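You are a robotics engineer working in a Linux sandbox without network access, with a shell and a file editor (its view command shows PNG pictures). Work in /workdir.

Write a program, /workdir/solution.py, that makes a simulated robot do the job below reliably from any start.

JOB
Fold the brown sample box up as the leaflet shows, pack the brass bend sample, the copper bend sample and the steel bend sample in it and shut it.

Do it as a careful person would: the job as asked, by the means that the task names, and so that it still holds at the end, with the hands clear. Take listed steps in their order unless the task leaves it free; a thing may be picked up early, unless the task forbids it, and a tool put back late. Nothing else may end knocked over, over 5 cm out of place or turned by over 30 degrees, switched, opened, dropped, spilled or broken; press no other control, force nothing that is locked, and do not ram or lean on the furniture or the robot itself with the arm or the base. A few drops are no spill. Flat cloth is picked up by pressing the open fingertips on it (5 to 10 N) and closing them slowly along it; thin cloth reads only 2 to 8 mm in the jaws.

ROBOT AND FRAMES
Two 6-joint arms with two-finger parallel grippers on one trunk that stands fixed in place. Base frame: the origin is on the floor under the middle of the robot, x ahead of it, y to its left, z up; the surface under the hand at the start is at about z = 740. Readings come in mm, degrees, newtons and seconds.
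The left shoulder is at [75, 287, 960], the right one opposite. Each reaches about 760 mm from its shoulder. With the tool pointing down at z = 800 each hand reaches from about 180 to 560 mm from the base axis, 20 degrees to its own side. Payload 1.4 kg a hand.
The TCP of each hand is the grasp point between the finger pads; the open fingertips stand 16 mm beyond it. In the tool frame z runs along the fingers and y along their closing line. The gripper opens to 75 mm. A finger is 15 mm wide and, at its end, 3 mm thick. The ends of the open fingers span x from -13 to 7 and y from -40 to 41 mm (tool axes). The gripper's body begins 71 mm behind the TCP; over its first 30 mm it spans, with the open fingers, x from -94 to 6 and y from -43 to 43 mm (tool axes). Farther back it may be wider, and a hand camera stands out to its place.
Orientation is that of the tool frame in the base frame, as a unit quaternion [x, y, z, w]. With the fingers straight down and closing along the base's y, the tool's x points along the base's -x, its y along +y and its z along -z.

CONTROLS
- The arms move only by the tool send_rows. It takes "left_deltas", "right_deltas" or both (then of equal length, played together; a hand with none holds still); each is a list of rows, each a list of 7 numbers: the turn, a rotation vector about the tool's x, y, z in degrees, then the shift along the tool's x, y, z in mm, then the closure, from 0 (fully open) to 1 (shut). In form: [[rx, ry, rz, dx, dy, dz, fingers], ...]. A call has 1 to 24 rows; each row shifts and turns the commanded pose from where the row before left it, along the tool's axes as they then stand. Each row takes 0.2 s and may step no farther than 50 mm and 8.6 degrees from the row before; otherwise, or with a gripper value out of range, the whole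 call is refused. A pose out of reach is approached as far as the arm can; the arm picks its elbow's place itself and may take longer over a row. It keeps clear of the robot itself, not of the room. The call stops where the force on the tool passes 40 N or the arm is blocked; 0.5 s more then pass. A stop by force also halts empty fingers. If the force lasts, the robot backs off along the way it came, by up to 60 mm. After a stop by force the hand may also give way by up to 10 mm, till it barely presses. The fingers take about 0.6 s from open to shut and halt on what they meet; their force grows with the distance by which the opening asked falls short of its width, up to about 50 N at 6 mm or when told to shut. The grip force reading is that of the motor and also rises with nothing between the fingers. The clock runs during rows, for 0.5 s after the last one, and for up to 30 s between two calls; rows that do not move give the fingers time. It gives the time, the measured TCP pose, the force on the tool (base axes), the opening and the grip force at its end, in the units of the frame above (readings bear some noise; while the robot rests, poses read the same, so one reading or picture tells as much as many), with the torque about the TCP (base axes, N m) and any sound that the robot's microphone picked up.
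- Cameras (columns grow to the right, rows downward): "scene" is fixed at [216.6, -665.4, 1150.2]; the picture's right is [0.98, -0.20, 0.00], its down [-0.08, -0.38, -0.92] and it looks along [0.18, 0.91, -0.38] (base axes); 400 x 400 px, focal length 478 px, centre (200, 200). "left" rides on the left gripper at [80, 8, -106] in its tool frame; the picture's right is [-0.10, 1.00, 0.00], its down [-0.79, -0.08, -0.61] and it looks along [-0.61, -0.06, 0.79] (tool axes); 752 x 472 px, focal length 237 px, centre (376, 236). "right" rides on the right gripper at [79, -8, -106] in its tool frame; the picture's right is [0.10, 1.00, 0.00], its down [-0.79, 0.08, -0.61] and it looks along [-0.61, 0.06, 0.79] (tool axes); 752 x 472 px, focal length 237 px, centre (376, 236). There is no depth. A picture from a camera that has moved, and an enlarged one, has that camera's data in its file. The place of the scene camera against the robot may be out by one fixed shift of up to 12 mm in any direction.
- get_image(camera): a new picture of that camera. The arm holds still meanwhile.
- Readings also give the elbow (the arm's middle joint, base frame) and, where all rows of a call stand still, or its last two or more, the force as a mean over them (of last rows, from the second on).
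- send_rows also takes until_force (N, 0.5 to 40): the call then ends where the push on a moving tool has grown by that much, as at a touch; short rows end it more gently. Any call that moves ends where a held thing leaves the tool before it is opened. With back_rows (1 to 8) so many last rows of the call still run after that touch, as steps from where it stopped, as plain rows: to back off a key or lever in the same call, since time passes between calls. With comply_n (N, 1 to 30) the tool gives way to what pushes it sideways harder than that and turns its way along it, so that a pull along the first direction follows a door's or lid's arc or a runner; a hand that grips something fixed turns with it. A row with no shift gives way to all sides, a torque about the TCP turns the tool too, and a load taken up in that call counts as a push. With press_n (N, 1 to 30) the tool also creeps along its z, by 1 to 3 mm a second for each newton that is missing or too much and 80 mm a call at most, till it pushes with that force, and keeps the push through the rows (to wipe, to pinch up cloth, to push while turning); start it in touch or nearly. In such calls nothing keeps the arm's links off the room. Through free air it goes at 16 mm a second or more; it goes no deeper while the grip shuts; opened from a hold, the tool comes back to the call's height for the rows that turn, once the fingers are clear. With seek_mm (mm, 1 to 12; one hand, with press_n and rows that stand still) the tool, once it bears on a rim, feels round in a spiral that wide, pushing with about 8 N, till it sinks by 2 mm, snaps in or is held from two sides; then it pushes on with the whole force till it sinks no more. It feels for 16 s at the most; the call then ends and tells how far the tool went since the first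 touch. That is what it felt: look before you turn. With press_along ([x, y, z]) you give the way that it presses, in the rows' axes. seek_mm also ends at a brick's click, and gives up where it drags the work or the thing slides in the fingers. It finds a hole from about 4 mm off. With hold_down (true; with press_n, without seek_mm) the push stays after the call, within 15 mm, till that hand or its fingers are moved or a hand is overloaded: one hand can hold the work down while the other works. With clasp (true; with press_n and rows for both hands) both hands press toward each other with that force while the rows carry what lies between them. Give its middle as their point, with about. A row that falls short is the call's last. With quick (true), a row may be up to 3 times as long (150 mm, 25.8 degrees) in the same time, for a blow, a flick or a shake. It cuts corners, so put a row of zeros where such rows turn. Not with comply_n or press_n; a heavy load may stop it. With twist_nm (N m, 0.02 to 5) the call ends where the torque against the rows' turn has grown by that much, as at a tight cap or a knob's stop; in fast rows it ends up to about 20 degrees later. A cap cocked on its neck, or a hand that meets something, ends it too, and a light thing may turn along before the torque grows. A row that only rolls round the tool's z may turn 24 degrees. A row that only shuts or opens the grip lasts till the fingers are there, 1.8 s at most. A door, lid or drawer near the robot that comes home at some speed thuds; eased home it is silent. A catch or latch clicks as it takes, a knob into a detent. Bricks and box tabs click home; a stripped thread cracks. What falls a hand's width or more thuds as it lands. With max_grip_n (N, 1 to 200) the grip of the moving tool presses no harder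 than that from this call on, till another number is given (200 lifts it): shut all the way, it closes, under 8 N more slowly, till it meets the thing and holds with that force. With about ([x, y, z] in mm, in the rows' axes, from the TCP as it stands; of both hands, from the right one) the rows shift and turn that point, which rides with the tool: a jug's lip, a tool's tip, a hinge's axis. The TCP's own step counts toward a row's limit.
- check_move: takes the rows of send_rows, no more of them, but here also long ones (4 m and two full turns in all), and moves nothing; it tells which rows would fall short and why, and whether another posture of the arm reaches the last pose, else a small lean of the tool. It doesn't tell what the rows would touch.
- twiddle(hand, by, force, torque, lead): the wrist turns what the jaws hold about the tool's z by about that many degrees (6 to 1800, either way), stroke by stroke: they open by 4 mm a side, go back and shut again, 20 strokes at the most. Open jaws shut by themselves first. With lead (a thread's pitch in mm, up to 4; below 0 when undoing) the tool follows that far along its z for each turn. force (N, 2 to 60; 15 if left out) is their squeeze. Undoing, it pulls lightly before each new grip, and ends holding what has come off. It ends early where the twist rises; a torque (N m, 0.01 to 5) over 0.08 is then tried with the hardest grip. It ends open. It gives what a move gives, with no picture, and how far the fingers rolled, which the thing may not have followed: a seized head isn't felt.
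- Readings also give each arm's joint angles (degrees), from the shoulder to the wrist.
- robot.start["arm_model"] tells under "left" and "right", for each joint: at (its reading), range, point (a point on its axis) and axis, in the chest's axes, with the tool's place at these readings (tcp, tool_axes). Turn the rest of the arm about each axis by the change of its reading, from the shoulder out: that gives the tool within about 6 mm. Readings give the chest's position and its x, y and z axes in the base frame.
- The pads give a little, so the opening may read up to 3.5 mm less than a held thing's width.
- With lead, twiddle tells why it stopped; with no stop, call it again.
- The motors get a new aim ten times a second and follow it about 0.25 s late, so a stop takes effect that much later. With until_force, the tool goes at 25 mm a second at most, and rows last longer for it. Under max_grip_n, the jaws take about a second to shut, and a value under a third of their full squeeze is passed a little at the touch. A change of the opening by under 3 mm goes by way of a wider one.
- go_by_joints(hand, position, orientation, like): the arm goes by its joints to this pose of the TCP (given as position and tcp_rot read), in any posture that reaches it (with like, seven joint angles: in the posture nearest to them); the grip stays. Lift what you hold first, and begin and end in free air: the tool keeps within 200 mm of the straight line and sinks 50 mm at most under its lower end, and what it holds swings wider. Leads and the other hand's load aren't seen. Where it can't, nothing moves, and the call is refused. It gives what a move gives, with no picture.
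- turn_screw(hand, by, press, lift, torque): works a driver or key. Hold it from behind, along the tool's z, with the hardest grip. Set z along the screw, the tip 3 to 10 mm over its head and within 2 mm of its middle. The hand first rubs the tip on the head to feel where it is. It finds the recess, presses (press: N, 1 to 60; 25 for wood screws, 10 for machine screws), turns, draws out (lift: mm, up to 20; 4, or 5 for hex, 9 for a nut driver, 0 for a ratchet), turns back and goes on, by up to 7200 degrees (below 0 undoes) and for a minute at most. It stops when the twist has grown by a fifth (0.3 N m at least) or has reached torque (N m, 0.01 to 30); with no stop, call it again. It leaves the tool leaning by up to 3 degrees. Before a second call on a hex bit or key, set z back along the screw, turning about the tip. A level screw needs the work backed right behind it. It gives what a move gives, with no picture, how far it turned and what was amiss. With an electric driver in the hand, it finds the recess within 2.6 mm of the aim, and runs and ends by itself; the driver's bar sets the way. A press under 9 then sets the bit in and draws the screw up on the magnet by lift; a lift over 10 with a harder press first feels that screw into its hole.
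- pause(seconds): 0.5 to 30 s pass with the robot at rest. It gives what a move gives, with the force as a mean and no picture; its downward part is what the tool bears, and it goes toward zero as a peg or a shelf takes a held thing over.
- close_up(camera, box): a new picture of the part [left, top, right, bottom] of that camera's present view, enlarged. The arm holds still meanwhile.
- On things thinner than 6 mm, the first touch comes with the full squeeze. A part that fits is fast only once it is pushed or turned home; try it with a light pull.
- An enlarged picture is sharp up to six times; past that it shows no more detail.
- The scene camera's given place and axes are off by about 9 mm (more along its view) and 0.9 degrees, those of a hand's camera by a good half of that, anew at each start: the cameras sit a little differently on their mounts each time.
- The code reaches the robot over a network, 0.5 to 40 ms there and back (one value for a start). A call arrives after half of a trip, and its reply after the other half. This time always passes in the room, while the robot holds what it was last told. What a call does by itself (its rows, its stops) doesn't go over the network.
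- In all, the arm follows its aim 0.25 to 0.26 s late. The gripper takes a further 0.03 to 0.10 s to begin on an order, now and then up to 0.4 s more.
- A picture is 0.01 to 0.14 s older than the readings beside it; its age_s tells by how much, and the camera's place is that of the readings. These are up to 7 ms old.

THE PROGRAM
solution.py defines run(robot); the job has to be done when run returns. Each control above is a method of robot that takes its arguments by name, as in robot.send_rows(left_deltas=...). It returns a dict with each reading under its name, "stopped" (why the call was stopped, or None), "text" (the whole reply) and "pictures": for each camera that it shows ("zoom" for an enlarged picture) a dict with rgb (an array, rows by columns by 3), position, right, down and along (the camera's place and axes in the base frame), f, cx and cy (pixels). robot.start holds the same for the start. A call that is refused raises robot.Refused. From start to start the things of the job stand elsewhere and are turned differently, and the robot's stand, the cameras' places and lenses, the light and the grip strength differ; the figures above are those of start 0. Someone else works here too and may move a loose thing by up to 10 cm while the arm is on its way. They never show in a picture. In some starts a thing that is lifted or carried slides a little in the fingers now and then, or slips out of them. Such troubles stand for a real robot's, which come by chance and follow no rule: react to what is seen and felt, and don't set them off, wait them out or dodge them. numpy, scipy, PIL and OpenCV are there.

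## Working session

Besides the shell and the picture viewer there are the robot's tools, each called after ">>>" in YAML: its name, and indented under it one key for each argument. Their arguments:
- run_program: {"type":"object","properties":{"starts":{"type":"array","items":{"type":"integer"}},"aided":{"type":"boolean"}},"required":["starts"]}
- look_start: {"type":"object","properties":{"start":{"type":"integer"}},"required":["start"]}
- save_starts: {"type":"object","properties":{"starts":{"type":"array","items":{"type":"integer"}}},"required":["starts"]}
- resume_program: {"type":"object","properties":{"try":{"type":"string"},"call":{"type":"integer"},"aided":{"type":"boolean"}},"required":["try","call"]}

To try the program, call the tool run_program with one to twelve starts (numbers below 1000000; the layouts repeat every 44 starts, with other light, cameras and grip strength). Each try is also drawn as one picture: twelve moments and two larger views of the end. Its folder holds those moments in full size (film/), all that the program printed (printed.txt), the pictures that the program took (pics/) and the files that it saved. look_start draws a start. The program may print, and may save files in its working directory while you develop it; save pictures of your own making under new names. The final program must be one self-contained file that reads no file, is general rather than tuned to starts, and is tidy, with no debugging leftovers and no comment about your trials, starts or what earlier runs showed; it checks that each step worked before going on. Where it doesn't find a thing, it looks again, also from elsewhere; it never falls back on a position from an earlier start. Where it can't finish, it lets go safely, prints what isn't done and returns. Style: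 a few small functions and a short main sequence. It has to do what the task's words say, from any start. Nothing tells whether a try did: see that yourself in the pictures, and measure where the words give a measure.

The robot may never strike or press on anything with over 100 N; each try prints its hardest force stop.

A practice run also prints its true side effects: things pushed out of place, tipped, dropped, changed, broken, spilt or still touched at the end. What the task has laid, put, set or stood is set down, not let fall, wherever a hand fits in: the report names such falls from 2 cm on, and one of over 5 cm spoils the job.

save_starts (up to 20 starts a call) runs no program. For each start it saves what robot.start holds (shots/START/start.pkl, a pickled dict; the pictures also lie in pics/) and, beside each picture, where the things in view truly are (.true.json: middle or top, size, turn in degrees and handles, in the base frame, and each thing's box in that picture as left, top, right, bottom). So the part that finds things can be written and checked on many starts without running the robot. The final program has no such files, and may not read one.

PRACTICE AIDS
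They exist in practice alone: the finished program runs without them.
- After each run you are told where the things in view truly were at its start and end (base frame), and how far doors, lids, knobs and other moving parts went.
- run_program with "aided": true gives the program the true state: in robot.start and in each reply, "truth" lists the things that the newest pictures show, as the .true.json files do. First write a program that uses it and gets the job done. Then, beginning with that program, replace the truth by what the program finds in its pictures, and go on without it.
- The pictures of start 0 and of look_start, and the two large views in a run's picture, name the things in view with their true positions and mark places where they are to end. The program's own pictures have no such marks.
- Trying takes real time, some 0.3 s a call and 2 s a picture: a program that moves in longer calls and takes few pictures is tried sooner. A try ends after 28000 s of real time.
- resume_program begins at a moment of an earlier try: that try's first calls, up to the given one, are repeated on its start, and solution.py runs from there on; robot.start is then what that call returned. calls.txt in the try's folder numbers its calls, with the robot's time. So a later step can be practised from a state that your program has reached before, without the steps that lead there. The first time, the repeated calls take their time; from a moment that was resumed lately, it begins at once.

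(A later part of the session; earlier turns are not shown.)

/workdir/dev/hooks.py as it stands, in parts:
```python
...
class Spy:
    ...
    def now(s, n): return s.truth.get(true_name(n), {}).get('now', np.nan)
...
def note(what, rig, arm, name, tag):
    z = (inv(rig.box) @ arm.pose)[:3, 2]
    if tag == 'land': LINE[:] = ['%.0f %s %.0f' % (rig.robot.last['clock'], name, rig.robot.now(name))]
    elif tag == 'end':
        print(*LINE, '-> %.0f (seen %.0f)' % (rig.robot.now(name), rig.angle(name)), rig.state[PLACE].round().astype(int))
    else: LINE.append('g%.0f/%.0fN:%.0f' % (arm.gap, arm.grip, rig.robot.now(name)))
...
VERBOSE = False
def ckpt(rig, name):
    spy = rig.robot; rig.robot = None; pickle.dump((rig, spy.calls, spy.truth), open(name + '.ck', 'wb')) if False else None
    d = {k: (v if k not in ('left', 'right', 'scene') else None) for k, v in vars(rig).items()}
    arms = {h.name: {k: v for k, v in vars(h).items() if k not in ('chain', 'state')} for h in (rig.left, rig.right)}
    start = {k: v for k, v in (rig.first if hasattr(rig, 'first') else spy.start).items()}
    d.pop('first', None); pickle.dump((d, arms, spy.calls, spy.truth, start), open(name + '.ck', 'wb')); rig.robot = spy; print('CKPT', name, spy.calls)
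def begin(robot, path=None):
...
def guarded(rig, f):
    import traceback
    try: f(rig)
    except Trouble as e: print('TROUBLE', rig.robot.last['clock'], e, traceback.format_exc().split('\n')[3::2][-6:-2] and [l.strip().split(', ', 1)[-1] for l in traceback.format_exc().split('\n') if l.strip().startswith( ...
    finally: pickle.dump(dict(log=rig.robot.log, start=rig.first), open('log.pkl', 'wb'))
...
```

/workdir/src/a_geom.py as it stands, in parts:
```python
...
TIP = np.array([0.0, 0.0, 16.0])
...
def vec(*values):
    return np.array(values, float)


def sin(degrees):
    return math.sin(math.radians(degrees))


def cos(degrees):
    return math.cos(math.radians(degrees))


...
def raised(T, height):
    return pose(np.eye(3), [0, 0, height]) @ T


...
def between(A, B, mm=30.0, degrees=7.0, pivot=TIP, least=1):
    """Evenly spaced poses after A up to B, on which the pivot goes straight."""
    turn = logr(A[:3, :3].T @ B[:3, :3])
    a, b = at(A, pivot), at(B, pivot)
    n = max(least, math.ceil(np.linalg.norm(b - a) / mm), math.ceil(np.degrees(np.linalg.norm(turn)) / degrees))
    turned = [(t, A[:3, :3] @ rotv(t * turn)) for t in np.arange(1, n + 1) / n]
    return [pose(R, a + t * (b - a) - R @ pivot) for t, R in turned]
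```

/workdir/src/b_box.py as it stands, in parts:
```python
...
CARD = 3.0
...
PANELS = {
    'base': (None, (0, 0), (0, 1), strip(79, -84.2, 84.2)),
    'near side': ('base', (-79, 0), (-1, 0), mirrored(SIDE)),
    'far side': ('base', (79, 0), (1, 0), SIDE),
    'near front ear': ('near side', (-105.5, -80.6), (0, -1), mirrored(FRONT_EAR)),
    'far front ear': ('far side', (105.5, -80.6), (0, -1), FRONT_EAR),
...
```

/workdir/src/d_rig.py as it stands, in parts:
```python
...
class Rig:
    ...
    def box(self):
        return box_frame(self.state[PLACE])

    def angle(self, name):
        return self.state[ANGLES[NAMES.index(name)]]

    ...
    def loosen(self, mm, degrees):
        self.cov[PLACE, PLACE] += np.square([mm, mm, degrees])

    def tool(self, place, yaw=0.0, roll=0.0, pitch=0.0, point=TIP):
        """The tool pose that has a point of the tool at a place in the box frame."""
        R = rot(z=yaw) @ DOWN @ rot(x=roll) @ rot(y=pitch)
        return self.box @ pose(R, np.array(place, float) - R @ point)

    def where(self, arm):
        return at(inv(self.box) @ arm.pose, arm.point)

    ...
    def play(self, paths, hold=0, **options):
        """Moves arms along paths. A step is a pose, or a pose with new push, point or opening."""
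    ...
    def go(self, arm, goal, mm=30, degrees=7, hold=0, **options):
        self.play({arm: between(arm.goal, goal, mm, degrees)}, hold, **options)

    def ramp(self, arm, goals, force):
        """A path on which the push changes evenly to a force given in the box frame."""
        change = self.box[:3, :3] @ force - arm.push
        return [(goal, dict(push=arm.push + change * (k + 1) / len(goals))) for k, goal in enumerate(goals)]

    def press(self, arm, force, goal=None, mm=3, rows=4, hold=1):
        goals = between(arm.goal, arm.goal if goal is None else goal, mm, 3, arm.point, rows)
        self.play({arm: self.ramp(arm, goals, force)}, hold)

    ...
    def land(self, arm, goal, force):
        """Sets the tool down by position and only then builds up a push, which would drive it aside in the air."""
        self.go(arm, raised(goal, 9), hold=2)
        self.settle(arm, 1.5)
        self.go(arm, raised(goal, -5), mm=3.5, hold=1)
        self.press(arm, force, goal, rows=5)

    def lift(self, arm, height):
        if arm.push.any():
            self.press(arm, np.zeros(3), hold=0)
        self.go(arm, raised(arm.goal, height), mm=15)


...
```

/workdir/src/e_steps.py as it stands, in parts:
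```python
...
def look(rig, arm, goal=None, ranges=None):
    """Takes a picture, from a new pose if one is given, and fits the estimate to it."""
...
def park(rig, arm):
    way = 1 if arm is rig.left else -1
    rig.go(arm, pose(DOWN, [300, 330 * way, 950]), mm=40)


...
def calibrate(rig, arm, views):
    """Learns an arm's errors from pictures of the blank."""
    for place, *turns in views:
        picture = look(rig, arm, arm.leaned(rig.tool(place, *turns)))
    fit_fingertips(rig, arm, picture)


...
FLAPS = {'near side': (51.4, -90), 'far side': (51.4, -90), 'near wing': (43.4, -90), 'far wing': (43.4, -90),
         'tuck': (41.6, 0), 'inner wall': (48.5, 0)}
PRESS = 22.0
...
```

>>> run_program:
  starts: [1,8,13,14,7,19]
  aided: true

```text
start 1: the program ran to its end; ended at 70 s after 85 calls; force stops 0; side effects: sample box is still touched; picture: runs/041_start1/film.png
truly, at the start (base frame, mm): brown sample box middle [368.0, 141.0, 742.0], turned -18.0 degrees; brass bend sample middle [394.0, -108.0, 749.0], turned 69.0 degrees; brown sample box inside top [368.0, 142.0, 743.0], turned -18.0 degrees; copper bend sample middle [444.0, -214.0, 749.0], turned 174.0 degrees; steel bend sample middle [549.0, -111.0, 749.0], turned 128.0 degrees; brown sample box left side middle [268.0, 173.0, 742.0], turned to -0.0 degrees (shut 90.0, open 0.0); brown sample box front wall middle [334.0, 36.0, 742.0], turned to 0.0 degrees (shut 90.0, open 0.0); brown sample box left front ear middle [234.0, 68.0, 742.0], turned to 0.0 degrees (shut 90.0, open 0.0); brown sample box wall top middle [325.0, 9.0, 742.0], turned to 0.0 degrees (shut 90.0, open 0.0); brown sample box inner wall middle [316.0, -18.0, 742.0], turned to 0.0 degrees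 (shut 90.0, open 0.0); brown sample box back wall middle [401.0, 245.0, 742.0], turned to -0.1 degrees (shut 90.0, open 0.0); brown sample box right side middle [467.0, 109.0, 742.0], turned to -0.0 degrees (shut 90.0, open 0.0); brown sample box left back ear middle [302.0, 277.0, 742.0], turned to -0.0 degrees (shut 90.0, open 0.0); brown sample box right front ear middle [433.0, 4.0, 742.0], turned to 0.0 degrees (shut 90.0, open 0.0); brown sample box right back ear middle [500.0, 213.0, 742.0], turned to -0.0 degrees (shut 90.0, open 0.0); brown sample box lid middle [433.0, 345.0, 741.0], turned to 0.1 degrees (shut 90.0, open 0.0)
truly, at the end (base frame, mm): brown sample box middle [369.0, 118.0, 741.0], turned -14.0 degrees; brass bend sample middle [393.0, -111.0, 749.0], turned 72.0 degrees; brown sample box inside top [370.0, 120.0, 743.0], turned -14.0 degrees; copper bend sample middle [444.0, -214.0, 749.0], turned 174.0 degrees; steel bend sample middle [549.0, -111.0, 749.0], turned 128.0 degrees; brown sample box left side middle [268.0, 143.0, 742.0], turned to 0.2 degrees (shut 90.0, open 0.0); brown sample box left back ear middle [293.0, 249.0, 742.0], turned to 0.2 degrees (shut 90.0, open 0.0); brown sample box left front ear middle [242.0, 36.0, 742.0], turned to 0.1 degrees (shut 90.0, open 0.0); brown sample box back wall middle [395.0, 225.0, 742.0], turned to 0.0 degrees (shut 90.0, open 0.0); brown sample box front wall middle [343.0, 12.0, 742.0], turned to 0.1 degrees (shut 90.0, open 0.0); brown sample box wall top middle [337.0, -17.0, 742.0], turned to 0.0 degrees (shut 90.0, open 0.0); brown sample box inner wall middle [330.0, -44.0, 742.0], turned to 0.0 degrees (shut 90.0, open 0.0); brown sample box right side middle [471.0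, 94.0, 742.0], turned to 0.2 degrees (shut 90.0, open 0.0); brown sample box left lid wing middle [329.0, 352.0, 742.0], turned to 0.0 degrees (shut 90.0, open 0.0); brown sample box right back ear middle [497.0, 200.0, 742.0], turned to 0.2 degrees (shut 90.0, open 0.0); brown sample box right front ear middle [445.0, -13.0, 742.0], turned to 0.2 degrees (shut 90.0, open 0.0)
truly, parts that move: brown sample box left side turns from 90 (shut) to 0 (open) degrees: -0 at the start, -0 to 0.2 on the way, 0.2 at the end; brown sample box front wall turns from 90 (shut) to 0 (open) degrees: 0 at the start, 0 to 0.2 on the way, 0.1 at the end; brown sample box left front ear turns from 90 (shut) to 0 (open) degrees: 0 at the start, 0 to 0.1 on the way, 0.1 at the end; brown sample box wall top turns from 90 (shut) to 0 (open) degrees: 0 at the start, 0 to 0 on the way, 0 at the end; brown sample box inner wall turns from 90 (shut) to 0 (open) degrees: 0 at the start, 0 to 0 on the way, 0 at the end; brown sample box back wall turns from 90 (shut) to 0 (open) degrees: -0.1 at the start, -0.1 to 0 on the way, 0 at the end; brown sample box right side turns from 90 (shut) to 0 (open) degrees: -0 at the start, -0 to 0.2 on the way, 0.2 at the end; brown sample box left back ear turns from 90 (shut) to 0 (open) degrees: -0 at the start, -0 to 0.2 on the way, 0.2 at the end
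drag [367. 141. -18.] [370. 121. -14.] [369. 121. -14.] [369. 120. -14.]
CKPT placed 78
TROUBLE 70.0 left hand would fall short: row 5 (row 5: the arm would meet the robot's body; short by 6.0 mm and 1.0 degrees; no clear posture reaches the last pose from here; it does with the tool turned by [4.0,  ['line 824, in job', 'line 721, in pinch', 'line 512, in land']

start 8: the program ran to its end; ended at 217 s after 298 calls; force stops 1, the hardest at 40 N; side effects: sample box is still touched; picture: runs/041_start8/film.png
truly, at the start (base frame, mm): brown sample box middle [378.0, 143.0, 742.0], turned -9.0 degrees; brass bend sample middle [462.0, -121.0, 749.0], turned -149.0 degrees; brown sample box inside top [379.0, 145.0, 743.0], turned -9.0 degrees; copper bend sample middle [438.0, -255.0, 749.0], turned -148.0 degrees; steel bend sample middle [293.0, -233.0, 749.0], turned 76.0 degrees; brown sample box left front ear middle [258.0, 51.0, 742.0], turned to 0.0 degrees (shut 90.0, open 0.0); brown sample box left side middle [275.0, 159.0, 742.0], turned to -0.0 degrees (shut 90.0, open 0.0); brown sample box front wall middle [362.0, 35.0, 742.0], turned to 0.0 degrees (shut 90.0, open 0.0); brown sample box wall top middle [357.0, 6.0, 742.0], turned to 0.0 degrees (shut 90.0, open 0.0); brown sample box inner wall middle [353.0, -22.0, 742.0], turned to 0.0 degrees (shut 90.0, open 0.0); brown sample box left back ear middle [292.0, 267.0, 742.0], turned to -0.0 degrees (shut 90.0, open 0.0); brown sample box back wall middle [395.0, 252.0, 742.0], turned to -0.1 degrees (shut 90.0, open 0.0); brown sample box right front ear middle [465.0, 19.0, 742.0], turned to 0.0 degrees (shut 90.0, open 0.0); brown sample box right side middle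 [482.0, 128.0, 742.0], turned to -0.0 degrees (shut 90.0, open 0.0); brown sample box right back ear middle [498.0, 236.0, 742.0], turned to -0.0 degrees (shut 90.0, open 0.0); brown sample box left lid wing middle [318.0, 373.0, 741.0], turned to 0.0 degrees (shut 90.0, open 0.0)
truly, at the end (base frame, mm): brown sample box middle [372.0, 110.0, 741.0], turned -7.0 degrees; brass bend sample middle [462.0, -121.0, 749.0], turned -149.0 degrees; brown sample box inside top [373.0, 112.0, 743.0], turned -7.0 degrees; copper bend sample middle [438.0, -255.0, 749.0], turned -148.0 degrees; steel bend sample middle [293.0, -233.0, 749.0], turned 76.0 degrees; brown sample box right side middle [476.0, 98.0, 742.0], turned to 1.3 degrees (shut 90.0, open 0.0); brown sample box right back ear middle [489.0, 206.0, 742.0], turned to 0.5 degrees (shut 90.0, open 0.0); brown sample box right front ear middle [463.0, -12.0, 742.0], turned to 0.5 degrees (shut 90.0, open 0.0); brown sample box back wall middle [386.0, 219.0, 742.0], turned to 0.1 degrees (shut 90.0, open 0.0); brown sample box front wall middle [359.0, 1.0, 742.0], turned to 0.8 degrees (shut 90.0, open 0.0); brown sample box wall top middle [356.0, -27.0, 742.0], turned to -0.1 degrees (shut 90.0, open 0.0); brown sample box inner wall middle [352.0, -56.0, 743.0], turned to -0.1 degrees (shut 90.0, open 0.0); brown sample box left side middle [269.0, 123.0, 742.0], turned to 0.6 degrees (shut 90.0, open 0.0); brown sample box right lid wing middle [492.0, 315.0, 742.0], turned to 0.0 degrees (shut 90.0, open 0.0); leaflet middle [694.0, 31.0, 873.0], turned -103.0 degrees; brown sample box left back ear middle [282.0, 231.0, 742.0], turned to 0.5 degrees (shut 90.0, open 0.0)
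truly, parts that move: brown sample box left front ear turns from 90 (shut) to 0 (open) degrees: 0 at the start, 0 to 0.3 on the way, 0.3 at the end; brown sample box left side turns from 90 (shut) to 0 (open) degrees: -0 at the start, -0 to 11 on the way, 0.6 at the end; brown sample box front wall turns from 90 (shut) to 0 (open) degrees: 0 at the start, 0 to 0.8 on the way, 0.8 at the end; brown sample box wall top turns from 90 (shut) to 0 (open) degrees: 0 at the start, -0.1 to 0 on the way, -0.1 at the end; brown sample box inner wall turns from 90 (shut) to 0 (open) degrees: 0 at the start, -0.1 to 0 on the way, -0.1 at the end; brown sample box left back ear turns from 90 (shut) to 0 (open) degrees: -0 at the start, -0 to 0.5 on the way, 0.5 at the end; brown sample box back wall turns from 90 (shut) to 0 (open) degrees: -0.1 at the start, -0.1 to 0.2 on the way, 0.1 at the end; brown sample box right front ear turns from 90 (shut) to 0 (open) degrees: 0 at the start, 0 to 0.5 on the way, 0.5 at the end
drag [380. 145.  -9.] [386. 119.  -7.] [382. 116.  -6.] [381. 116.  -6.]
CKPT placed 84
71 near side 0 g62/7N:0 g57/0N:0 -> 0 (seen 0) [381 116  -7]
89 near side 0 g64/8N:1 g58/0N:1 -> 1 (seen 1) [380 115  -7]
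106 near side 1 g62/10N:1 g61/8N:11 g52/0N:0 -> 0 (seen 0) [379 115  -7]
125 near side 0 g62/9N:0 g53/0N:0 -> 0 (seen 1) [377 115  -7]
142 near side 0 g64/12N:1 g63/9N:11 g60/0N:0 -> 0 (seen -0) [376 114  -7]
160 near side 0 g64/10N:1 g63/9N:11 g56/0N:1 -> 1 (seen 1) [375 114  -7]
180 far side 0 g63/9N:0 g62/6N:11 g54/0N:0 -> 0 (seen -0) [374 114  -7]
197 far side 0 g64/14N:0 g58/0N:1 -> 1 (seen -0) [375 113  -7]
!! 216.9 [('stopped', 'stopped in row 2 (left hand): the force on the tool passed its limit at 40 N (the readings are from after the stop); the commanded pose is now the measured one'), ('stopped in row 2 (left hand)', 'the force on the tool passed its limit at 40 N (the readings are from after the stop); the commanded pose is now the measured one')]
TROUBLE 216.9 stopped: stopped in row 2 (left hand): the force on the tool passed its limit at 40 N (the readings are from after the stop); the commanded pose is now the measured one ['line 824, in job', 'line 729, in pinch', 'line 481, in play']

start 13: the program ran to its end; ended at 406 s after 536 calls; force stops 0; side effects: none; picture: runs/041_start13/film.png
truly, at the start (base frame, mm): brown sample box middle [410.0, 108.0, 742.0], turned -9.0 degrees; brass bend sample middle [328.0, -221.0, 749.0], turned 119.0 degrees; brown sample box inside top [411.0, 110.0, 743.0], turned -9.0 degrees; copper bend sample middle [410.0, -242.0, 749.0], turned 131.0 degrees; steel bend sample middle [470.0, -155.0, 749.0], turned -16.0 degrees; brown sample box left front ear middle [289.0, 16.0, 742.0], turned to 0.0 degrees (shut 90.0, open 0.0); brown sample box left side middle [307.0, 125.0, 742.0], turned to -0.0 degrees (shut 90.0, open 0.0); brown sample box front wall middle [393.0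, 0.0, 742.0], turned to 0.0 degrees (shut 90.0, open 0.0); brown sample box wall top middle [388.0, -29.0, 742.0], turned to 0.0 degrees (shut 90.0, open 0.0); brown sample box inner wall middle [383.0, -57.0, 742.0], turned to 0.0 degrees (shut 90.0, open 0.0); brown sample box left back ear middle [325.0, 233.0, 742.0], turned to -0.0 degrees (shut 90.0, open 0.0); brown sample box back wall middle [428.0, 216.0, 742.0], turned to -0.1 degrees (shut 90.0, open 0.0); brown sample box right front ear middle [496.0, -17.0, 742.0], turned to 0.0 degrees (shut 90.0, open 0.0); brown sample box right side middle [514.0, 91.0, 742.0], turned to -0.0 degrees (shut 90.0, open 0.0); brown sample box left lid wing middle [353.0, 338.0, 741.0], turned to 0.0 degrees (shut 90.0, open 0.0); brown sample box right back ear middle [531.0, 199.0, 742.0], turned to -0.0 degrees (shut 90.0, open 0.0)
truly, at the end (base frame, mm): brown sample box middle [363.0, 117.0, 742.0], turned -9.0 degrees; brass bend sample middle [328.0, -221.0, 749.0], turned 119.0 degrees; brown sample box inside top [364.0, 119.0, 743.0], turned -9.0 degrees; copper bend sample middle [410.0, -242.0, 749.0], turned 131.0 degrees; steel bend sample middle [470.0, -155.0, 749.0], turned -16.0 degrees; brown sample box lid flap middle [413.0, 426.0, 747.0], turned to 14.7 degrees (shut 90.0, open 0.0); brown sample box lid middle [398.0, 329.0, 741.0], turned to 0.1 degrees (shut 90.0, open 0.0); brown sample box left lid wing middle [305.0, 347.0, 742.0], turned to 0.3 degrees (shut 90.0, open 0.0); brown sample box right lid wing middle [491.0, 317.0, 742.0], turned to 0.5 degrees (shut 90.0, open 0.0); brown sample box back wall middle [381.0, 225.0, 742.0], turned to -0.1 degrees (shut 90.0, open 0.0);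 brown sample box left back ear middle [278.0, 242.0, 742.0], turned to 0.0 degrees (shut 90.0, open 0.0); brown sample box right back ear middle [482.0, 208.0, 751.0], turned to 0.1 degrees (shut 90.0, open 0.0); brown sample box left side middle [260.0, 134.0, 742.0], turned to 0.2 degrees (shut 90.0, open 0.0); blue model gripper middle [325.0, 658.0, 753.0], turned 90.0 degrees; blue model gripper middle [410.0, 670.0, 753.0], turned 90.0 degrees; brown sample box right side middle [465.0, 101.0, 751.0], turned to 21.0 degrees (shut 90.0, open 0.0)
truly, parts that move: brown sample box left front ear turns from 90 (shut) to 0 (open) degrees: 0 at the start, 0 to 0.3 on the way, 0.3 at the end; brown sample box left side turns from 90 (shut) to 0 (open) degrees: -0 at the start, -0 to 11.8 on the way, 0.2 at the end; brown sample box front wall turns from 90 (shut) to 0 (open) degrees: 0 at the start, 0 to 0.4 on the way, 0.4 at the end; brown sample box wall top turns from 90 (shut) to 0 (open) degrees: 0 at the start, -0.1 to 0 on the way, -0.1 at the end; brown sample box inner wall turns from 90 (shut) to 0 (open) degrees: 0 at the start, 0 to 0 on the way, -0 at the end; brown sample box left back ear turns from 90 (shut) to 0 (open) degrees: -0 at the start, -0 to 0.1 on the way, 0 at the end; brown sample box back wall turns from 90 (shut) to 0 (open) degrees: -0.1 at the start, -0.3 to 0.2 on the way, -0.1 at the end; brown sample box right front ear turns from 90 (shut) to 0 (open) degrees: 0 at the start, 0 to 0.3 on the way, 0.2 at the end
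drag [403. 106.  -9.] [385. 119.  -7.] [385. 119.  -7.] [385. 119.  -7.]
CKPT placed 80
69 near side 0 g64/9N:0 g56/0N:0 -> 0 (seen -1) [383 120  -7]
87 near side 0 g63/10N:1 g57/0N:0 -> 0 (seen -0) [382 119  -7]
105 near side 0 g62/11N:1 g54/0N:0 -> 0 (seen -0) [379 119  -7]
123 near side 0 g66/6N:1 g58/0N:0 -> 0 (seen -0) [378 119  -7]
140 near side 0 g64/6N:1 g57/0N:1 -> 1 (seen 1) [376 119  -8]
158 near side 1 g64/10N:2 g63/7N:12 g56/0N:0 -> 0 (seen -0) [373 119  -8]
179 far side 0 g62/10N:0 g61/8N:10 g52/0N:0 -> 0 (seen -0) [373 119  -8]
196 far side 0 g62/10N:0 g54/0N:1 -> 1 (seen 1) [374 118  -8]
214 far side 1 g66/9N:2 g65/7N:12 g56/0N:4 -> 4 (seen 4) [374 118  -8]
234 far side 4 g62/12N:4 g62/10N:14 g61/6N:24 g58/7N:33 g50/0N:15 -> 15 (seen 18) [369 119  -8]
256 far side 15 g64/11N:16 g63/5N:27 g56/0N:21 -> 16 (seen 20) [365 120  -9]
275 far side 16 g65/12N:17 g64/6N:28 g60/4N:38 g53/6N:44 g50/5N:48 -> 21 (seen 23) [358 121  -9]
298 far wing 0 g64/6N:1 g56/0N:1 -> 1 (seen 3) [358 121  -9]
316 far wing 1 g59/11N:1 g50/0N:0 -> 0 (seen 3) [359 121  -9]
333 near wing 0 g61/20N:0 g52/0N:0 -> 0 (seen -1) [359 120  -9]
352 near wing 0 g59/1N:0 g52/0N:0 -> 0 (seen -1) [357 121  -9]
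371 tuck 0 g61/7N:1 g60/4N:12 g60/5N:24 g51/0N:6 -> 6 (seen 8) [357 119  -9]
391 tuck 6 g68/13N:7 g63/10N:17 g60/7N:29 g54/3N:37 g45/0N:15 -> 15 (seen 17) [356 114  -9]

start 14: the program ran to its end; ended at 38 s after 45 calls; force stops 0; side effects: sample box is still touched; picture: runs/041_start14/film.png
truly, at the start (base frame, mm): brown sample box middle [314.0, 127.0, 742.0], turned -2.0 degrees; brass bend sample middle [486.0, -174.0, 749.0], turned -105.0 degrees; brown sample box inside top [314.0, 129.0, 743.0], turned -2.0 degrees; copper bend sample middle [374.0, -186.0, 749.0], turned -16.0 degrees; steel bend sample middle [502.0, -55.0, 749.0], turned 69.0 degrees; brown sample box inner wall middle [309.0, -40.0, 742.0], turned to 0.0 degrees (shut 90.0, open 0.0); brown sample box left side middle [210.0, 131.0, 742.0], turned to -0.0 degrees (shut 90.0, open 0.0); brown sample box front wall middle [310.0, 18.0, 742.0], turned to 0.0 degrees (shut 90.0, open 0.0); brown sample box left front ear middle [206.0, 21.0, 742.0], turned to 0.0 degrees (shut 90.0, open 0.0); brown sample box wall top middle [310.0, -11.0, 742.0], turned to 0.0 degrees (shut 90.0, open 0.0); brown sample box right front ear middle [415.0, 14.0, 742.0], turned to 0.0 degrees (shut 90.0, open 0.0); brown sample box left back ear middle [213.0, 240.0, 742.0], turned to -0.0 degrees (shut 90.0, open 0.0); brown sample box back wall middle [318.0, 237.0, 742.0], turned to -0.1 degrees (shut 90.0, open 0.0); brown sample box right side middle [419.0, 124.0, 742.0], turned to -0.0 degrees (shut 90.0, open 0.0); brown sample box right back ear middle [422.0, 233.0, 742.0], turned to -0.0 degrees (shut 90.0, open 0.0); brown sample box lid middle [321.0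, 341.0, 741.0], turned to 0.1 degrees (shut 90.0, open 0.0)
truly, at the end (base frame, mm): brown sample box middle [353.0, 110.0, 741.0], turned 0.0 degrees; brass bend sample middle [486.0, -174.0, 749.0], turned -105.0 degrees; brown sample box inside top [353.0, 112.0, 743.0], turned 0.0 degrees; copper bend sample middle [374.0, -186.0, 749.0], turned -16.0 degrees; steel bend sample middle [502.0, -55.0, 749.0], turned 69.0 degrees; brown sample box left side middle [248.0, 110.0, 742.0], turned to 0.1 degrees (shut 90.0, open 0.0); brown sample box left back ear middle [248.0, 219.0, 742.0], turned to 0.2 degrees (shut 90.0, open 0.0); brown sample box left front ear middle [249.0, 0.0, 742.0], turned to 0.1 degrees (shut 90.0, open 0.0); brown sample box back wall middle [352.0, 220.0, 741.0], turned to 0.0 degrees (shut 90.0, open 0.0); brown sample box front wall middle [354.0, 0.0, 742.0], turned to 0.1 degrees (shut 90.0, open 0.0); brown sample box wall top middle [354.0, -28.0, 742.0], turned to 0.0 degrees (shut 90.0, open 0.0); brown sample box inner wall middle [354.0, -57.0, 742.0], turned to 0.0 degrees (shut 90.0, open 0.0); brown sample box right side middle [458.0, 111.0, 742.0], turned to 0.1 degrees (shut 90.0, open 0.0); brown sample box left lid wing middle [257.0, 327.0, 742.0], turned to 0.0 degrees (shut 90.0, open 0.0); brown sample box right back ear middle [457.0, 220.0, 742.0], turned to 0.1 degrees (shut 90.0, open 0.0); brown sample box lid middle [351.0, 324.0, 742.0], turned to -0.0 degrees (shut 90.0, open 0.0)
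truly, parts that move: brown sample box inner wall turns from 90 (shut) to 0 (open) degrees: 0 at the start, 0 to 0 on the way, 0 at the end; brown sample box left side turns from 90 (shut) to 0 (open) degrees: -0 at the start, -0 to 0.1 on the way, 0.1 at the end; brown sample box front wall turns from 90 (shut) to 0 (open) degrees: 0 at the start, 0 to 0.1 on the way, 0.1 at the end; brown sample box left front ear turns from 90 (shut) to 0 (open) degrees: 0 at the start, 0 to 0.1 on the way, 0.1 at the end; brown sample box wall top turns from 90 (shut) to 0 (open) degrees: 0 at the start, 0 to 0 on the way, 0 at the end; brown sample box right front ear turns from 90 (shut) to 0 (open) degrees: 0 at the start, 0 to 0.1 on the way, 0.1 at the end; brown sample box left back ear turns from 90 (shut) to 0 (open) degrees: -0 at the start, -0 to 0.2 on the way, 0.2 at the end; brown sample box back wall turns from 90 (shut) to 0 (open) degrees: -0.1 at the start, -0.1 to 0 on the way, 0 at the end
drag [312. 130.  -1.] [351. 115.   2.]
CKPT placed 36
TROUBLE 38.2 left hand would fall short: row 3, 4, 5 (row 3: the arm would meet the robot's body; short by 6.0 mm and 1.0 degrees; no clear posture reaches the last pose from here; it does with the tool turned by  ['line 824, in job', 'line 721, in pinch', 'line 512, in land']

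start 7: the program ran to its end; ended at 342 s after 445 calls; force stops 0; side effects: sample box lid is still touched; picture: runs/041_start7/film.png
truly, at the start (base frame, mm): brown sample box middle [449.0, 138.0, 742.0], turned 22.0 degrees; brass bend sample middle [455.0, -259.0, 749.0], turned 77.0 degrees; brown sample box inside top [449.0, 139.0, 743.0], turned 22.0 degrees; copper bend sample middle [550.0, -139.0, 749.0], turned -167.0 degrees; steel bend sample middle [442.0, -149.0, 749.0], turned -131.0 degrees; brown sample box left side middle [352.0, 99.0, 742.0], turned to -0.0 degrees (shut 90.0, open 0.0); brown sample box left back ear middle [312.0, 200.0, 742.0], turned to -0.0 degrees (shut 90.0, open 0.0); brown sample box left front ear middle [394.0, -3.0, 742.0], turned to -0.0 degrees (shut 90.0, open 0.0); brown sample box back wall middle [408.0, 240.0, 742.0], turned to -0.1 degrees (shut 90.0, open 0.0); brown sample box left lid wing middle [281.0, 304.0, 741.0], turned to 0.0 degrees (shut 90.0, open 0.0); brown sample box front wall middle [490.0, 36.0, 742.0], turned to -0.0 degrees (shut 90.0, open 0.0); brown sample box inner wall middle [512.0, -17.0, 742.0], turned to 0.0 degrees (shut 90.0, open 0.0); brown sample box wall top middle [501.0, 9.0, 742.0], turned to -0.0 degrees (shut 90.0, open 0.0); brown sample box lid middle [369.0, 337.0, 741.0], turned to 0.1 degrees (shut 90.0, open 0.0); brown sample box right side middle [546.0, 177.0, 742.0], turned to -0.0 degrees (shut 90.0, open 0.0); brown sample box right back ear middle [505.0, 278.0, 742.0], turned to -0.0 degrees (shut 90.0, open 0.0)
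truly, at the end (base frame, mm): brown sample box middle [366.0, 100.0, 765.0], turned 11.0 degrees; brass bend sample middle [455.0, -259.0, 749.0], turned 77.0 degrees; brown sample box inside top [365.0, 102.0, 767.0], turned 11.0 degrees; steel bend sample middle [442.0, -149.0, 749.0], turned -131.0 degrees; brown sample box left lid wing middle [238.0, 297.0, 725.0], turned to -0.0 degrees (shut 90.0, open 0.0); brown sample box lid middle [327.0, 311.0, 753.0], turned to 0.0 degrees (shut 90.0, open 0.0); brown sample box left back ear middle [248.0, 188.0, 730.0], turned to 0.3 degrees (shut 90.0, open 0.0); brown sample box lid flap middle [309.0, 409.0, 748.0], turned to 0.2 degrees (shut 90.0, open 0.0); brown sample box back wall middle [346.0, 208.0, 759.0], turned to -0.1 degrees (shut 90.0, open 0.0); brown sample box right lid wing middle [415.0, 332.0, 781.0], turned to 0.2 degrees (shut 90.0, open 0.0); brown sample box right back ear middle [439.0, 227.0, 799.0], turned to 0.4 degrees (shut 90.0, open 0.0); brown sample box left side middle [267.0, 81.0, 736.0], turned to 3.9 degrees (shut 90.0, open 0.0); brown sample box right side middle [458.0, 120.0, 805.0], turned to 24.0 degrees (shut 90.0, open 0.0); brown sample box inner wall middle [395.0, -64.0, 775.0], turned to -0.1 degrees (shut 90.0, open 0.0); brown sample box left front ear middle [287.0, -27.0, 742.0], turned to 0.1 degrees (shut 90.0, open 0.0); brown sample box front wall middle [385.0, -7.0, 772.0], turned to 0.3 degrees (shut 90.0, open 0.0)
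truly, parts that move: brown sample box left side turns from 90 (shut) to 0 (open) degrees: -0 at the start, -0 to 12.2 on the way, 3.9 at the end; brown sample box left back ear turns from 90 (shut) to 0 (open) degrees: -0 at the start, -0 to 0.5 on the way, 0.3 at the end; brown sample box left front ear turns from 90 (shut) to 0 (open) degrees: -0 at the start, -0 to 0.3 on the way, 0.1 at the end; brown sample box back wall turns from 90 (shut) to 0 (open) degrees: -0.1 at the start, -0.1 to 0.2 on the way, -0.1 at the end; brown sample box left lid wing turns from 90 (shut) to 0 (open) degrees: 0 at the start, 0 to 0 on the way, -0 at the end; brown sample box front wall turns from 90 (shut) to 0 (open) degrees: -0 at the start, -0 to 0.8 on the way, 0.3 at the end; brown sample box inner wall turns from 90 (shut) to 0 (open) degrees: 0 at the start, -0.1 to 0 on the way, -0.1 at the end; brown sample box wall top turns from 90 (shut) to 0 (open) degrees: -0 at the start, -0.1 to -0 on the way, -0.1 at the end
  look left (17, 97) [7.8 0.6 0. ] [388.7 114.9   5.9]
  look left (40, 72) [8.2 3.9 0. ] [393.8 112.6  11.3]
  look left (56, 61) [ 9.5  2.8 -0. ] [393.7 113.6  12.6]
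drag [448. 139.  22.] [395. 116.  14.] [393. 115.  13.] [393. 114.  13.]
CKPT placed 80
75 near side 0 g62/9N:0 g56/0N:0 -> 0 (seen 1) [393 113  13]
91 near side 0 g65/9N:1 g57/0N:1 -> 1 (seen 1) [391 112  13]
107 near side 1 g61/16N:2 g52/0N:1 -> 1 (seen 1) [391 111  13]
124 near side 1 g65/8N:1 g65/6N:11 g56/0N:0 -> 0 (seen 1) [389 110  13]
143 near side 0 g65/8N:0 g56/0N:1 -> 1 (seen 2) [387 109  12]
162 near side 1 g65/11N:2 g65/9N:12 g62/0N:4 -> 4 (seen 4) [385 108  12]
182 far side 0 g57/7N:1 g57/9N:10 g56/6N:20 g47/0N:5 -> 5 (seen 7) [382 105  12]
202 far side 5 g62/0N:7 g54/0N:7 -> 7 (seen 8) [381 105  12]
220 far side 7 g67/6N:8 g63/8N:17 g59/8N:27 g55/6N:35 g52/5N:40 -> 16 (seen 17) [379 104  12]
243 far side 16 g65/14N:16 g59/10N:26 g55/6N:36 g47/4N:40 g47/4N:45 -> 16 (seen 18) [372 102  11]
264 far side 16 g65/12N:17 g64/6N:27 g60/6N:38 g56/6N:48 g55/4N:55 -> 25 (seen 24) [372 102  11]
287 far side 25 g61/11N:28 g54/9N:40 g46/0N:41 -> 24 (seen 25) [365 101  10]
307 far wing 0 g62/13N:1 g53/0N:1 -> 1 (seen 1) [365 102  11]
323 far wing 1 g62/10N:2 g61/8N:14 g52/0N:0 -> 0 (seen -0) [366 102  11]
TROUBLE 341.6 left hand would fall short: row 2, 3, 4, 5 (row 2: the arm would meet the robot's body; short by 8.0 mm and 2.0 degrees; no clear posture reaches the last pose from here; it does with the tool turned  ['line 824, in job', 'line 721, in pinch', 'line 512, in land']

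start 19: the program ran to its end; ended at 318 s after 421 calls; force stops 0; side effects: none; picture: runs/041_start19/film.png
truly, at the start (base frame, mm): brown sample box middle [422.0, 109.0, 742.0], turned 60.0 degrees; brass bend sample middle [483.0, -129.0, 749.0], turned -67.0 degrees; brown sample box inside top [421.0, 110.0, 743.0], turned 60.0 degrees; copper bend sample middle [587.0, -200.0, 749.0], turned -133.0 degrees; steel bend sample middle [398.0, -204.0, 749.0], turned 139.0 degrees; brown sample box left back ear middle [275.0, 74.0, 742.0], turned to -0.0 degrees (shut 90.0, open 0.0); brown sample box left side middle [370.0, 19.0, 742.0], turned to -0.0 degrees (shut 90.0, open 0.0); brown sample box left lid wing middle [187.0, 137.0, 741.0], turned to 0.0 degrees (shut 90.0, open 0.0); brown sample box back wall middle [327.0, 164.0, 742.0], turned to -0.1 degrees (shut 90.0, open 0.0); brown sample box lid middle [236.0, 217.0, 741.0], turned to 0.1 degrees (shut 90.0, open 0.0); brown sample box right back ear middle [380.0, 255.0, 742.0], turned to -0.0 degrees (shut 90.0, open 0.0); brown sample box left front ear middle [465.0, -36.0, 742.0], turned to -0.0 degrees (shut 90.0, open 0.0); brown sample box right lid wing middle [281.0, 300.0, 741.0], turned to 0.0 degrees (shut 90.0, open 0.0); brown sample box lid flap middle [150.0, 266.0, 741.0], turned to -0.0 degrees (shut 90.0, open 0.0); brown sample box right side middle [474.0, 200.0, 742.0], turned to -0.0 degrees (shut 90.0, open 0.0); brown sample box front wall middle [517.0, 55.0, 742.0], turned to -0.1 degrees (shut 90.0, open 0.0)
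truly, at the end (base frame, mm): brown sample box middle [335.0, 88.0, 741.0], turned 44.0 degrees; brass bend sample middle [483.0, -129.0, 749.0], turned -67.0 degrees; brown sample box inside top [334.0, 89.0, 743.0], turned 44.0 degrees; copper bend sample middle [587.0, -200.0, 749.0], turned -133.0 degrees; steel bend sample middle [398.0, -204.0, 749.0], turned 139.0 degrees; brown sample box right lid wing middle [252.0, 310.0, 742.0], turned to 0.1 degrees (shut 90.0, open 0.0); brown sample box lid middle [187.0, 243.0, 741.0], turned to -0.1 degrees (shut 90.0, open 0.0); brown sample box right back ear middle [335.0, 239.0, 742.0], turned to 0.3 degrees (shut 90.0, open 0.0); brown sample box lid flap middle [118.0, 314.0, 741.0], turned to -0.0 degrees (shut 90.0, open 0.0); brown sample box back wall middle [259.0, 167.0, 742.0], turned to 0.0 degrees (shut 90.0, open 0.0); brown sample box left lid wing middle [117.0, 179.0, 741.0], turned to -0.0 degrees (shut 90.0, open 0.0); brown sample box right side middle [411.0, 161.0, 742.0], turned to 0.2 degrees (shut 90.0, open 0.0); brown sample box left back ear middle [184.0, 94.0, 743.0], turned to 0.0 degrees (shut 90.0, open 0.0); brown sample box left side middle [260.0, 16.0, 743.0], turned to 4.3 degrees (shut 90.0, open 0.0); brown sample box right front ear middle [487.0, 81.0, 742.0], turned to 0.4 degrees (shut 90.0, open 0.0); brown sample box left front ear middle [337.0, -63.0, 743.0], turned to 0.0 degrees (shut 90.0, open 0.0)
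truly, parts that move: brown sample box left back ear turns from 90 (shut) to 0 (open) degrees: -0 at the start, -0 to 0.1 on the way, 0 at the end; brown sample box left side turns from 90 (shut) to 0 (open) degrees: -0 at the start, -0 to 20 on the way, 4.3 at the end; brown sample box left lid wing turns from 90 (shut) to 0 (open) degrees: 0 at the start, 0 to 0 on the way, -0 at the end; brown sample box back wall turns from 90 (shut) to 0 (open) degrees: -0.1 at the start, -0.1 to 0.2 on the way, 0 at the end; brown sample box lid turns from 90 (shut) to 0 (open) degrees: 0.1 at the start, -0.2 to 0.1 on the way, -0.1 at the end; brown sample box right back ear turns from 90 (shut) to 0 (open) degrees: -0 at the start, -0 to 0.3 on the way, 0.3 at the end; brown sample box left front ear turns from 90 (shut) to 0 (open) degrees: -0 at the start, -0 to -0 on the way, 0 at the end; brown sample box right lid wing turns from 90 (shut) to 0 (open) degrees: 0 at the start, 0 to 0.1 on the way, 0.1 at the end
  look left (7, 133) [ -2.6 -19.5   0. ] [391.7 134.3  -1.1]
  look left (9, 136) [-11.8 -20.5   0. ] [398.5 133.7  -5. ]
  look left (9, 126) [ -6.2 -23.7  -0. ] [396.6 138.9   0.7]
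drag [417. 113.  60.] [393. 107.  55.] [396. 105.  54.] [377. 127.  47.]
CKPT placed 92
93 near side 0 g66/7N:0 g66/6N:10 g57/0N:0 -> 0 (seen 1) [377 125  47]
113 near side 0 g65/9N:0 g64/7N:10 g61/0N:0 -> 0 (seen 1) [376 124  47]
132 near side 0 g65/10N:0 g64/8N:10 g64/4N:20 g56/0N:3 -> 3 (seen 4) [376 123  46]
152 near side 3 g62/15N:4 g52/0N:4 -> 4 (seen 5) [376 123  46]
170 near side 4 g66/14N:4 g56/0N:4 -> 4 (seen 4) [377 123  46]
187 near side 4 g64/6N:4 g59/0N:4 -> 4 (seen 5) [377 124  46]
204 far side 0 g62/8N:0 g62/5N:11 g52/0N:0 -> 0 (seen 0) [377 121  46]
223 far side 0 g63/15N:1 g54/0N:1 -> 1 (seen 3) [368 114  45]
240 far side 1 g57/2N:1 g49/0N:1 -> 1 (seen 2) [359 108  45]
258 far side 1 g57/0N:1 g48/0N:1 -> 1 (seen 2) [346 100  44]
275 far side 1 g57/0N:1 g47/0N:1 -> 1 (seen 1) [336  92  43]
292 far side 1 g56/0N:1 g48/0N:0 -> 0 (seen 1) [326  86  43]
TROUBLE 318.1 left hand would fall short: row 3 (row 3: the arm would meet the robot's body; short by 26.0 mm and 0.0 degrees; no clear posture reaches the last pose from here; it does with the tool turned by [-22. ['line 824, in job', 'line 741, in pinch', 'line 640, in look']
```

```bash
cd /workdir
cat > dev/x2.py <<'E'
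RIGHT_VIEWS = [((0, -60, 120), 10, 0, 0), ((-20, -60, 60), 70, -15, 0), ((20, -40, 60), 0, -35, 5), ((20, -110, 60), 0, 15, -10), ((-30, -60, 70), -40, -10, 0)]
def hold(rig, arm, place, force=14):
    arm.opening, arm.point = 0, TIP
    goal = rig.tool(place, 0, -30, 10)
    rig.go(arm, raised(goal, 70), max_grip_n=20); rig.land(arm, goal, (0, 0, -force))
def job(rig):
    L, R = rig.left, rig.right
    global VERBOSE; VERBOSE = True
    park(rig, L); calibrate(rig, R, RIGHT_VIEWS); park(rig, R)
    look(rig, L, rig.tool((-40, 70, 85), -90)); rig.go(L, rig.tool((-92, 35, 85), -90, -5, -15))
    hold(rig, R, (0, -25, CARD)); ckpt(rig, 'held')
    L.point = vec(0, -37.5, 16)
    for roll, N in ((-4, 8), (-4, 12), (-8, 8), (-8, 12), (-15, 10)):
        P = lambda s, z: rig.tool((-79 - s, 25, z), -90, roll, 0, L.point)
        rig.go(L, P(58, 30)); rig.land(L, P(58, 0), (0, 0, -3))
        rig.play({L: rig.ramp(L, between(L.goal, P(51.4, 0), pivot=L.point, least=5), vec(N, 0, -3)), R: rig.ramp(R, [R.goal] * 5, vec(-N / 2, 0, -14))}, 1)
        p0 = rig.where(L); out = ['r%d N%d' % (roll, N), p0]
        rig.play({L: [(P(51.4 * cos(t), 51.4 * sin(t)), dict(push=rig.box[:3, :3] @ vec(N * cos(t), 0, t / 13 * 4.5 - N * sin(t)))) for t in (0, 3, 7, 10)]})
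        for k in range(5):
            p = rig.where(L) - p0; a = rig.robot.now('near side'); out.append('%.1f z%.1f s%.1f u%.1f |' % (a, p[2], p[2] - 51.4 * sin(a), p[0]))
            if a < 1.5 and k: break
            rig.play({L: [L.goal] * 3})
        print(*out)
        rig.play({L: rig.ramp(L, [L.goal] * 3, vec(0, 0, 0)), R: rig.ramp(R, [R.goal] * 3, vec(0, 0, -14))}); rig.go(L, P(60, 30))
def run(robot): guarded(begin(robot, '041_start13/placed'), job)
E
sh dev/mk2 x2
```

```text
(no output)
```

>>> resume_program:
  try: "041_start13"
  call: 80
  aided: true

```text
start 13: the program ran to its end; ended at 125 s after 79 calls; force stops 0; side effects: sample box is still touched; picture: runs/042_start13/film.png
truly, at the start (base frame, mm): brown sample box middle [410.0, 108.0, 742.0], turned -9.0 degrees; brass bend sample middle [328.0, -221.0, 749.0], turned 119.0 degrees; brown sample box inside top [411.0, 110.0, 743.0], turned -9.0 degrees; copper bend sample middle [410.0, -242.0, 749.0], turned 131.0 degrees; steel bend sample middle [470.0, -155.0, 749.0], turned -16.0 degrees; brown sample box left front ear middle [289.0, 16.0, 742.0], turned to 0.0 degrees (shut 90.0, open 0.0); brown sample box left side middle [307.0, 125.0, 742.0], turned to -0.0 degrees (shut 90.0, open 0.0); brown sample box front wall middle [393.0, 0.0, 742.0], turned to 0.0 degrees (shut 90.0, open 0.0); brown sample box wall top middle [388.0, -29.0, 742.0], turned to 0.0 degrees (shut 90.0, open 0.0); brown sample box inner wall middle [383.0, -57.0, 742.0], turned to 0.0 degrees (shut 90.0, open 0.0); brown sample box left back ear middle [325.0, 233.0, 742.0], turned to -0.0 degrees (shut 90.0, open 0.0); brown sample box back wall middle [428.0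, 216.0, 742.0], turned to -0.1 degrees (shut 90.0, open 0.0); brown sample box right front ear middle [496.0, -17.0, 742.0], turned to 0.0 degrees (shut 90.0, open 0.0); brown sample box right side middle [514.0, 91.0, 742.0], turned to -0.0 degrees (shut 90.0, open 0.0); brown sample box left lid wing middle [353.0, 338.0, 741.0], turned to 0.0 degrees (shut 90.0, open 0.0); brown sample box right back ear middle [531.0, 199.0, 742.0], turned to -0.0 degrees (shut 90.0, open 0.0)
truly, at the end (base frame, mm): brown sample box middle [395.0, 121.0, 741.0], turned -8.0 degrees; brass bend sample middle [328.0, -221.0, 749.0], turned 119.0 degrees; brown sample box inside top [395.0, 123.0, 743.0], turned -8.0 degrees; copper bend sample middle [410.0, -242.0, 749.0], turned 131.0 degrees; steel bend sample middle [470.0, -155.0, 749.0], turned -16.0 degrees; brown sample box left side middle [291.0, 135.0, 742.0], turned to 0.6 degrees (shut 90.0, open 0.0); brown sample box front wall middle [380.0, 12.0, 742.0], turned to 0.0 degrees (shut 90.0, open 0.0); brown sample box left back ear middle [306.0, 244.0, 742.0], turned to 0.0 degrees (shut 90.0, open 0.0); brown sample box wall top middle [376.0, -16.0, 742.0], turned to -0.0 degrees (shut 90.0, open 0.0); brown sample box right side middle [498.0, 107.0, 742.0], turned to 0.1 degrees (shut 90.0, open 0.0); brown sample box right front ear middle [483.0, -2.0, 742.0], turned to 0.1 degrees (shut 90.0, open 0.0); brown sample box left front ear middle [276.0, 26.0, 742.0], turned to 0.1 degrees (shut 90.0, open 0.0); brown sample box inner wall middle [372.0, -44.0, 742.0], turned to -0.0 degrees (shut 90.0, open 0.0); brown sample box back wall middle [409.0, 230.0, 741.0], turned to 0.0 degrees (shut 90.0, open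 0.0); brown sample box right back ear middle [513.0, 215.0, 742.0], turned to 0.1 degrees (shut 90.0, open 0.0); brown sample box left lid wing middle [330.0, 349.0, 742.0], turned to 0.0 degrees (shut 90.0, open 0.0)
truly, parts that move: brown sample box left front ear turns from 90 (shut) to 0 (open) degrees: 0 at the start, 0 to 0.1 on the way, 0.1 at the end; brown sample box left side turns from 90 (shut) to 0 (open) degrees: -0 at the start, -0 to 7 on the way, 0.6 at the end; brown sample box front wall turns from 90 (shut) to 0 (open) degrees: 0 at the start, 0 to 0 on the way, 0 at the end; brown sample box wall top turns from 90 (shut) to 0 (open) degrees: 0 at the start, 0 to 0 on the way, -0 at the end; brown sample box inner wall turns from 90 (shut) to 0 (open) degrees: 0 at the start, 0 to 0 on the way, -0 at the end; brown sample box left back ear turns from 90 (shut) to 0 (open) degrees: -0 at the start, -0 to -0 on the way, 0 at the end; brown sample box back wall turns from 90 (shut) to 0 (open) degrees: -0.1 at the start, -0.1 to 0.1 on the way, 0 at the end; brown sample box right front ear turns from 90 (shut) to 0 (open) degrees: 0 at the start, 0 to 0.1 on the way, 0.1 at the end
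  look right (288, 3) [ 1.4 -1.5 -0.5] [384.3 119.5  -6.8]
  look right (122, 1) [ 0.4 -0.5  0.7] [384.1 119.4  -7. ]
  look right (178, 2) [-0.6 -0.1  0.6] [383.3 120.   -7.2]
  look right (137, 0) [ 0.9 -0.4 -1.4] [383.1 119.8  -7.2]
  look right (141, 2) [-0.9 -0.5 -0.8] [382.7 119.5  -7.3]
  look left (119, 14) [-0.6  0.9  0.3] [383.9 119.3  -7.2]
CKPT held 116
r-4 N8 [-126.    25.4    0.1] 6.0 z6.5 s1.2 u1.9 | 6.4 z6.8 s1.1 u2.2 | 6.5 z6.9 s1.1 u2.2 | 6.7 z7.0 s1.0 u2.3 | 6.9 z7.1 s1.0 u2.3 |
TROUBLE 125.4 left hand would fall short: row 5 (row 5: the arm would meet the other arm; short by 4.0 mm and 1.0 degrees; another posture of the arm reaches the last pose) ['line 827, in job', 'line 481, in play', 'line 461, in send']
```

```bash
cd /workdir
cat > dev/x3.py <<'E'
def pinch(rig, arm, name, most=24.0, F=13, rows=6):
    width, yaw = FLAPS[name]
    _, hinge, outward, _ = PANELS[name]
    start = max(rig.angle(name), 0)
    way = -np.sign(np.dot(outward, (-sin(yaw), cos(yaw))))
    clear = 6
    inset = 77.5 - clear - width * cos(start) - 1.5 * sin(start)
    anchor = np.r_[np.subtract(hinge, np.multiply(outward, inset)), CARD]
    def step(roll, gap, **changes):
        point = vec(0, way * (gap / 2 + 2.5), 16)
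        return rig.tool(anchor, yaw, way * roll, 0, point), dict(point=point, **changes)
    roll = -2.3 if start < 6 else -1.0
    goal, changes = step(roll, 75)
    arm.point, arm.opening = changes['point'], 75
    rig.go(arm, raised(goal, 60))
    rig.land(arm, goal, (0, 0, -PRESS))
    rig.press(arm, np.r_[-np.multiply(outward, 2 - 2 * outward[0]), -PRESS], rows=2, hold=0)
    note('pinch', rig, arm, name, 'land')
    rig.play({arm: [step(roll, gap, opening=75 - clear - 6) for gap in np.linspace(75, 75 - clear, 3)[1:]]}, 1, max_grip_n=F)
    note('pinch', rig, arm, name, 'shut')
    gap = arm.gap
    rig.play({arm: [step(r, gap - 2, opening=gap - 6 - 4 * (k // 2)) for k, r in enumerate(np.linspace(roll, most, rows + 1)[1:])]}, max_grip_n=F - 1)
    note('pinch', rig, arm, name, '')
    gaps = np.linspace(arm.gap, 75, 4)[1:]
    rig.play({arm: [step(r, gap, opening=75) for r, gap in zip(np.linspace(most, 0, 7)[1:], np.r_[gaps, [75] * 3])]})
    rig.lift(arm, 20 + width * sin(min(start + 20, 80)))
    arm.point = TIP
    rig.loosen(3, 1)
    view = np.r_[np.subtract(hinge, np.multiply(outward, 40)) + 40 * vec(-cos(yaw), -sin(yaw)), 85]
    look(rig, arm, rig.tool(view, yaw), {name: (max(start - 8, 0), min(start + 30, 88))})
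    note('pinch', rig, arm, name, 'end')
def job(rig):
    L = rig.left
    for name in ('near side', 'near wing', 'far wing', 'far side', 'tuck'):
        for _ in range(3):
            pinch(rig, L, name)
            if rig.angle(name) > 11: break
    ckpt(rig, 'started')
def run(robot): guarded(begin(robot, '041_start13/placed'), job)
E
sh dev/mk2 x3
```

```text
(no output)
```

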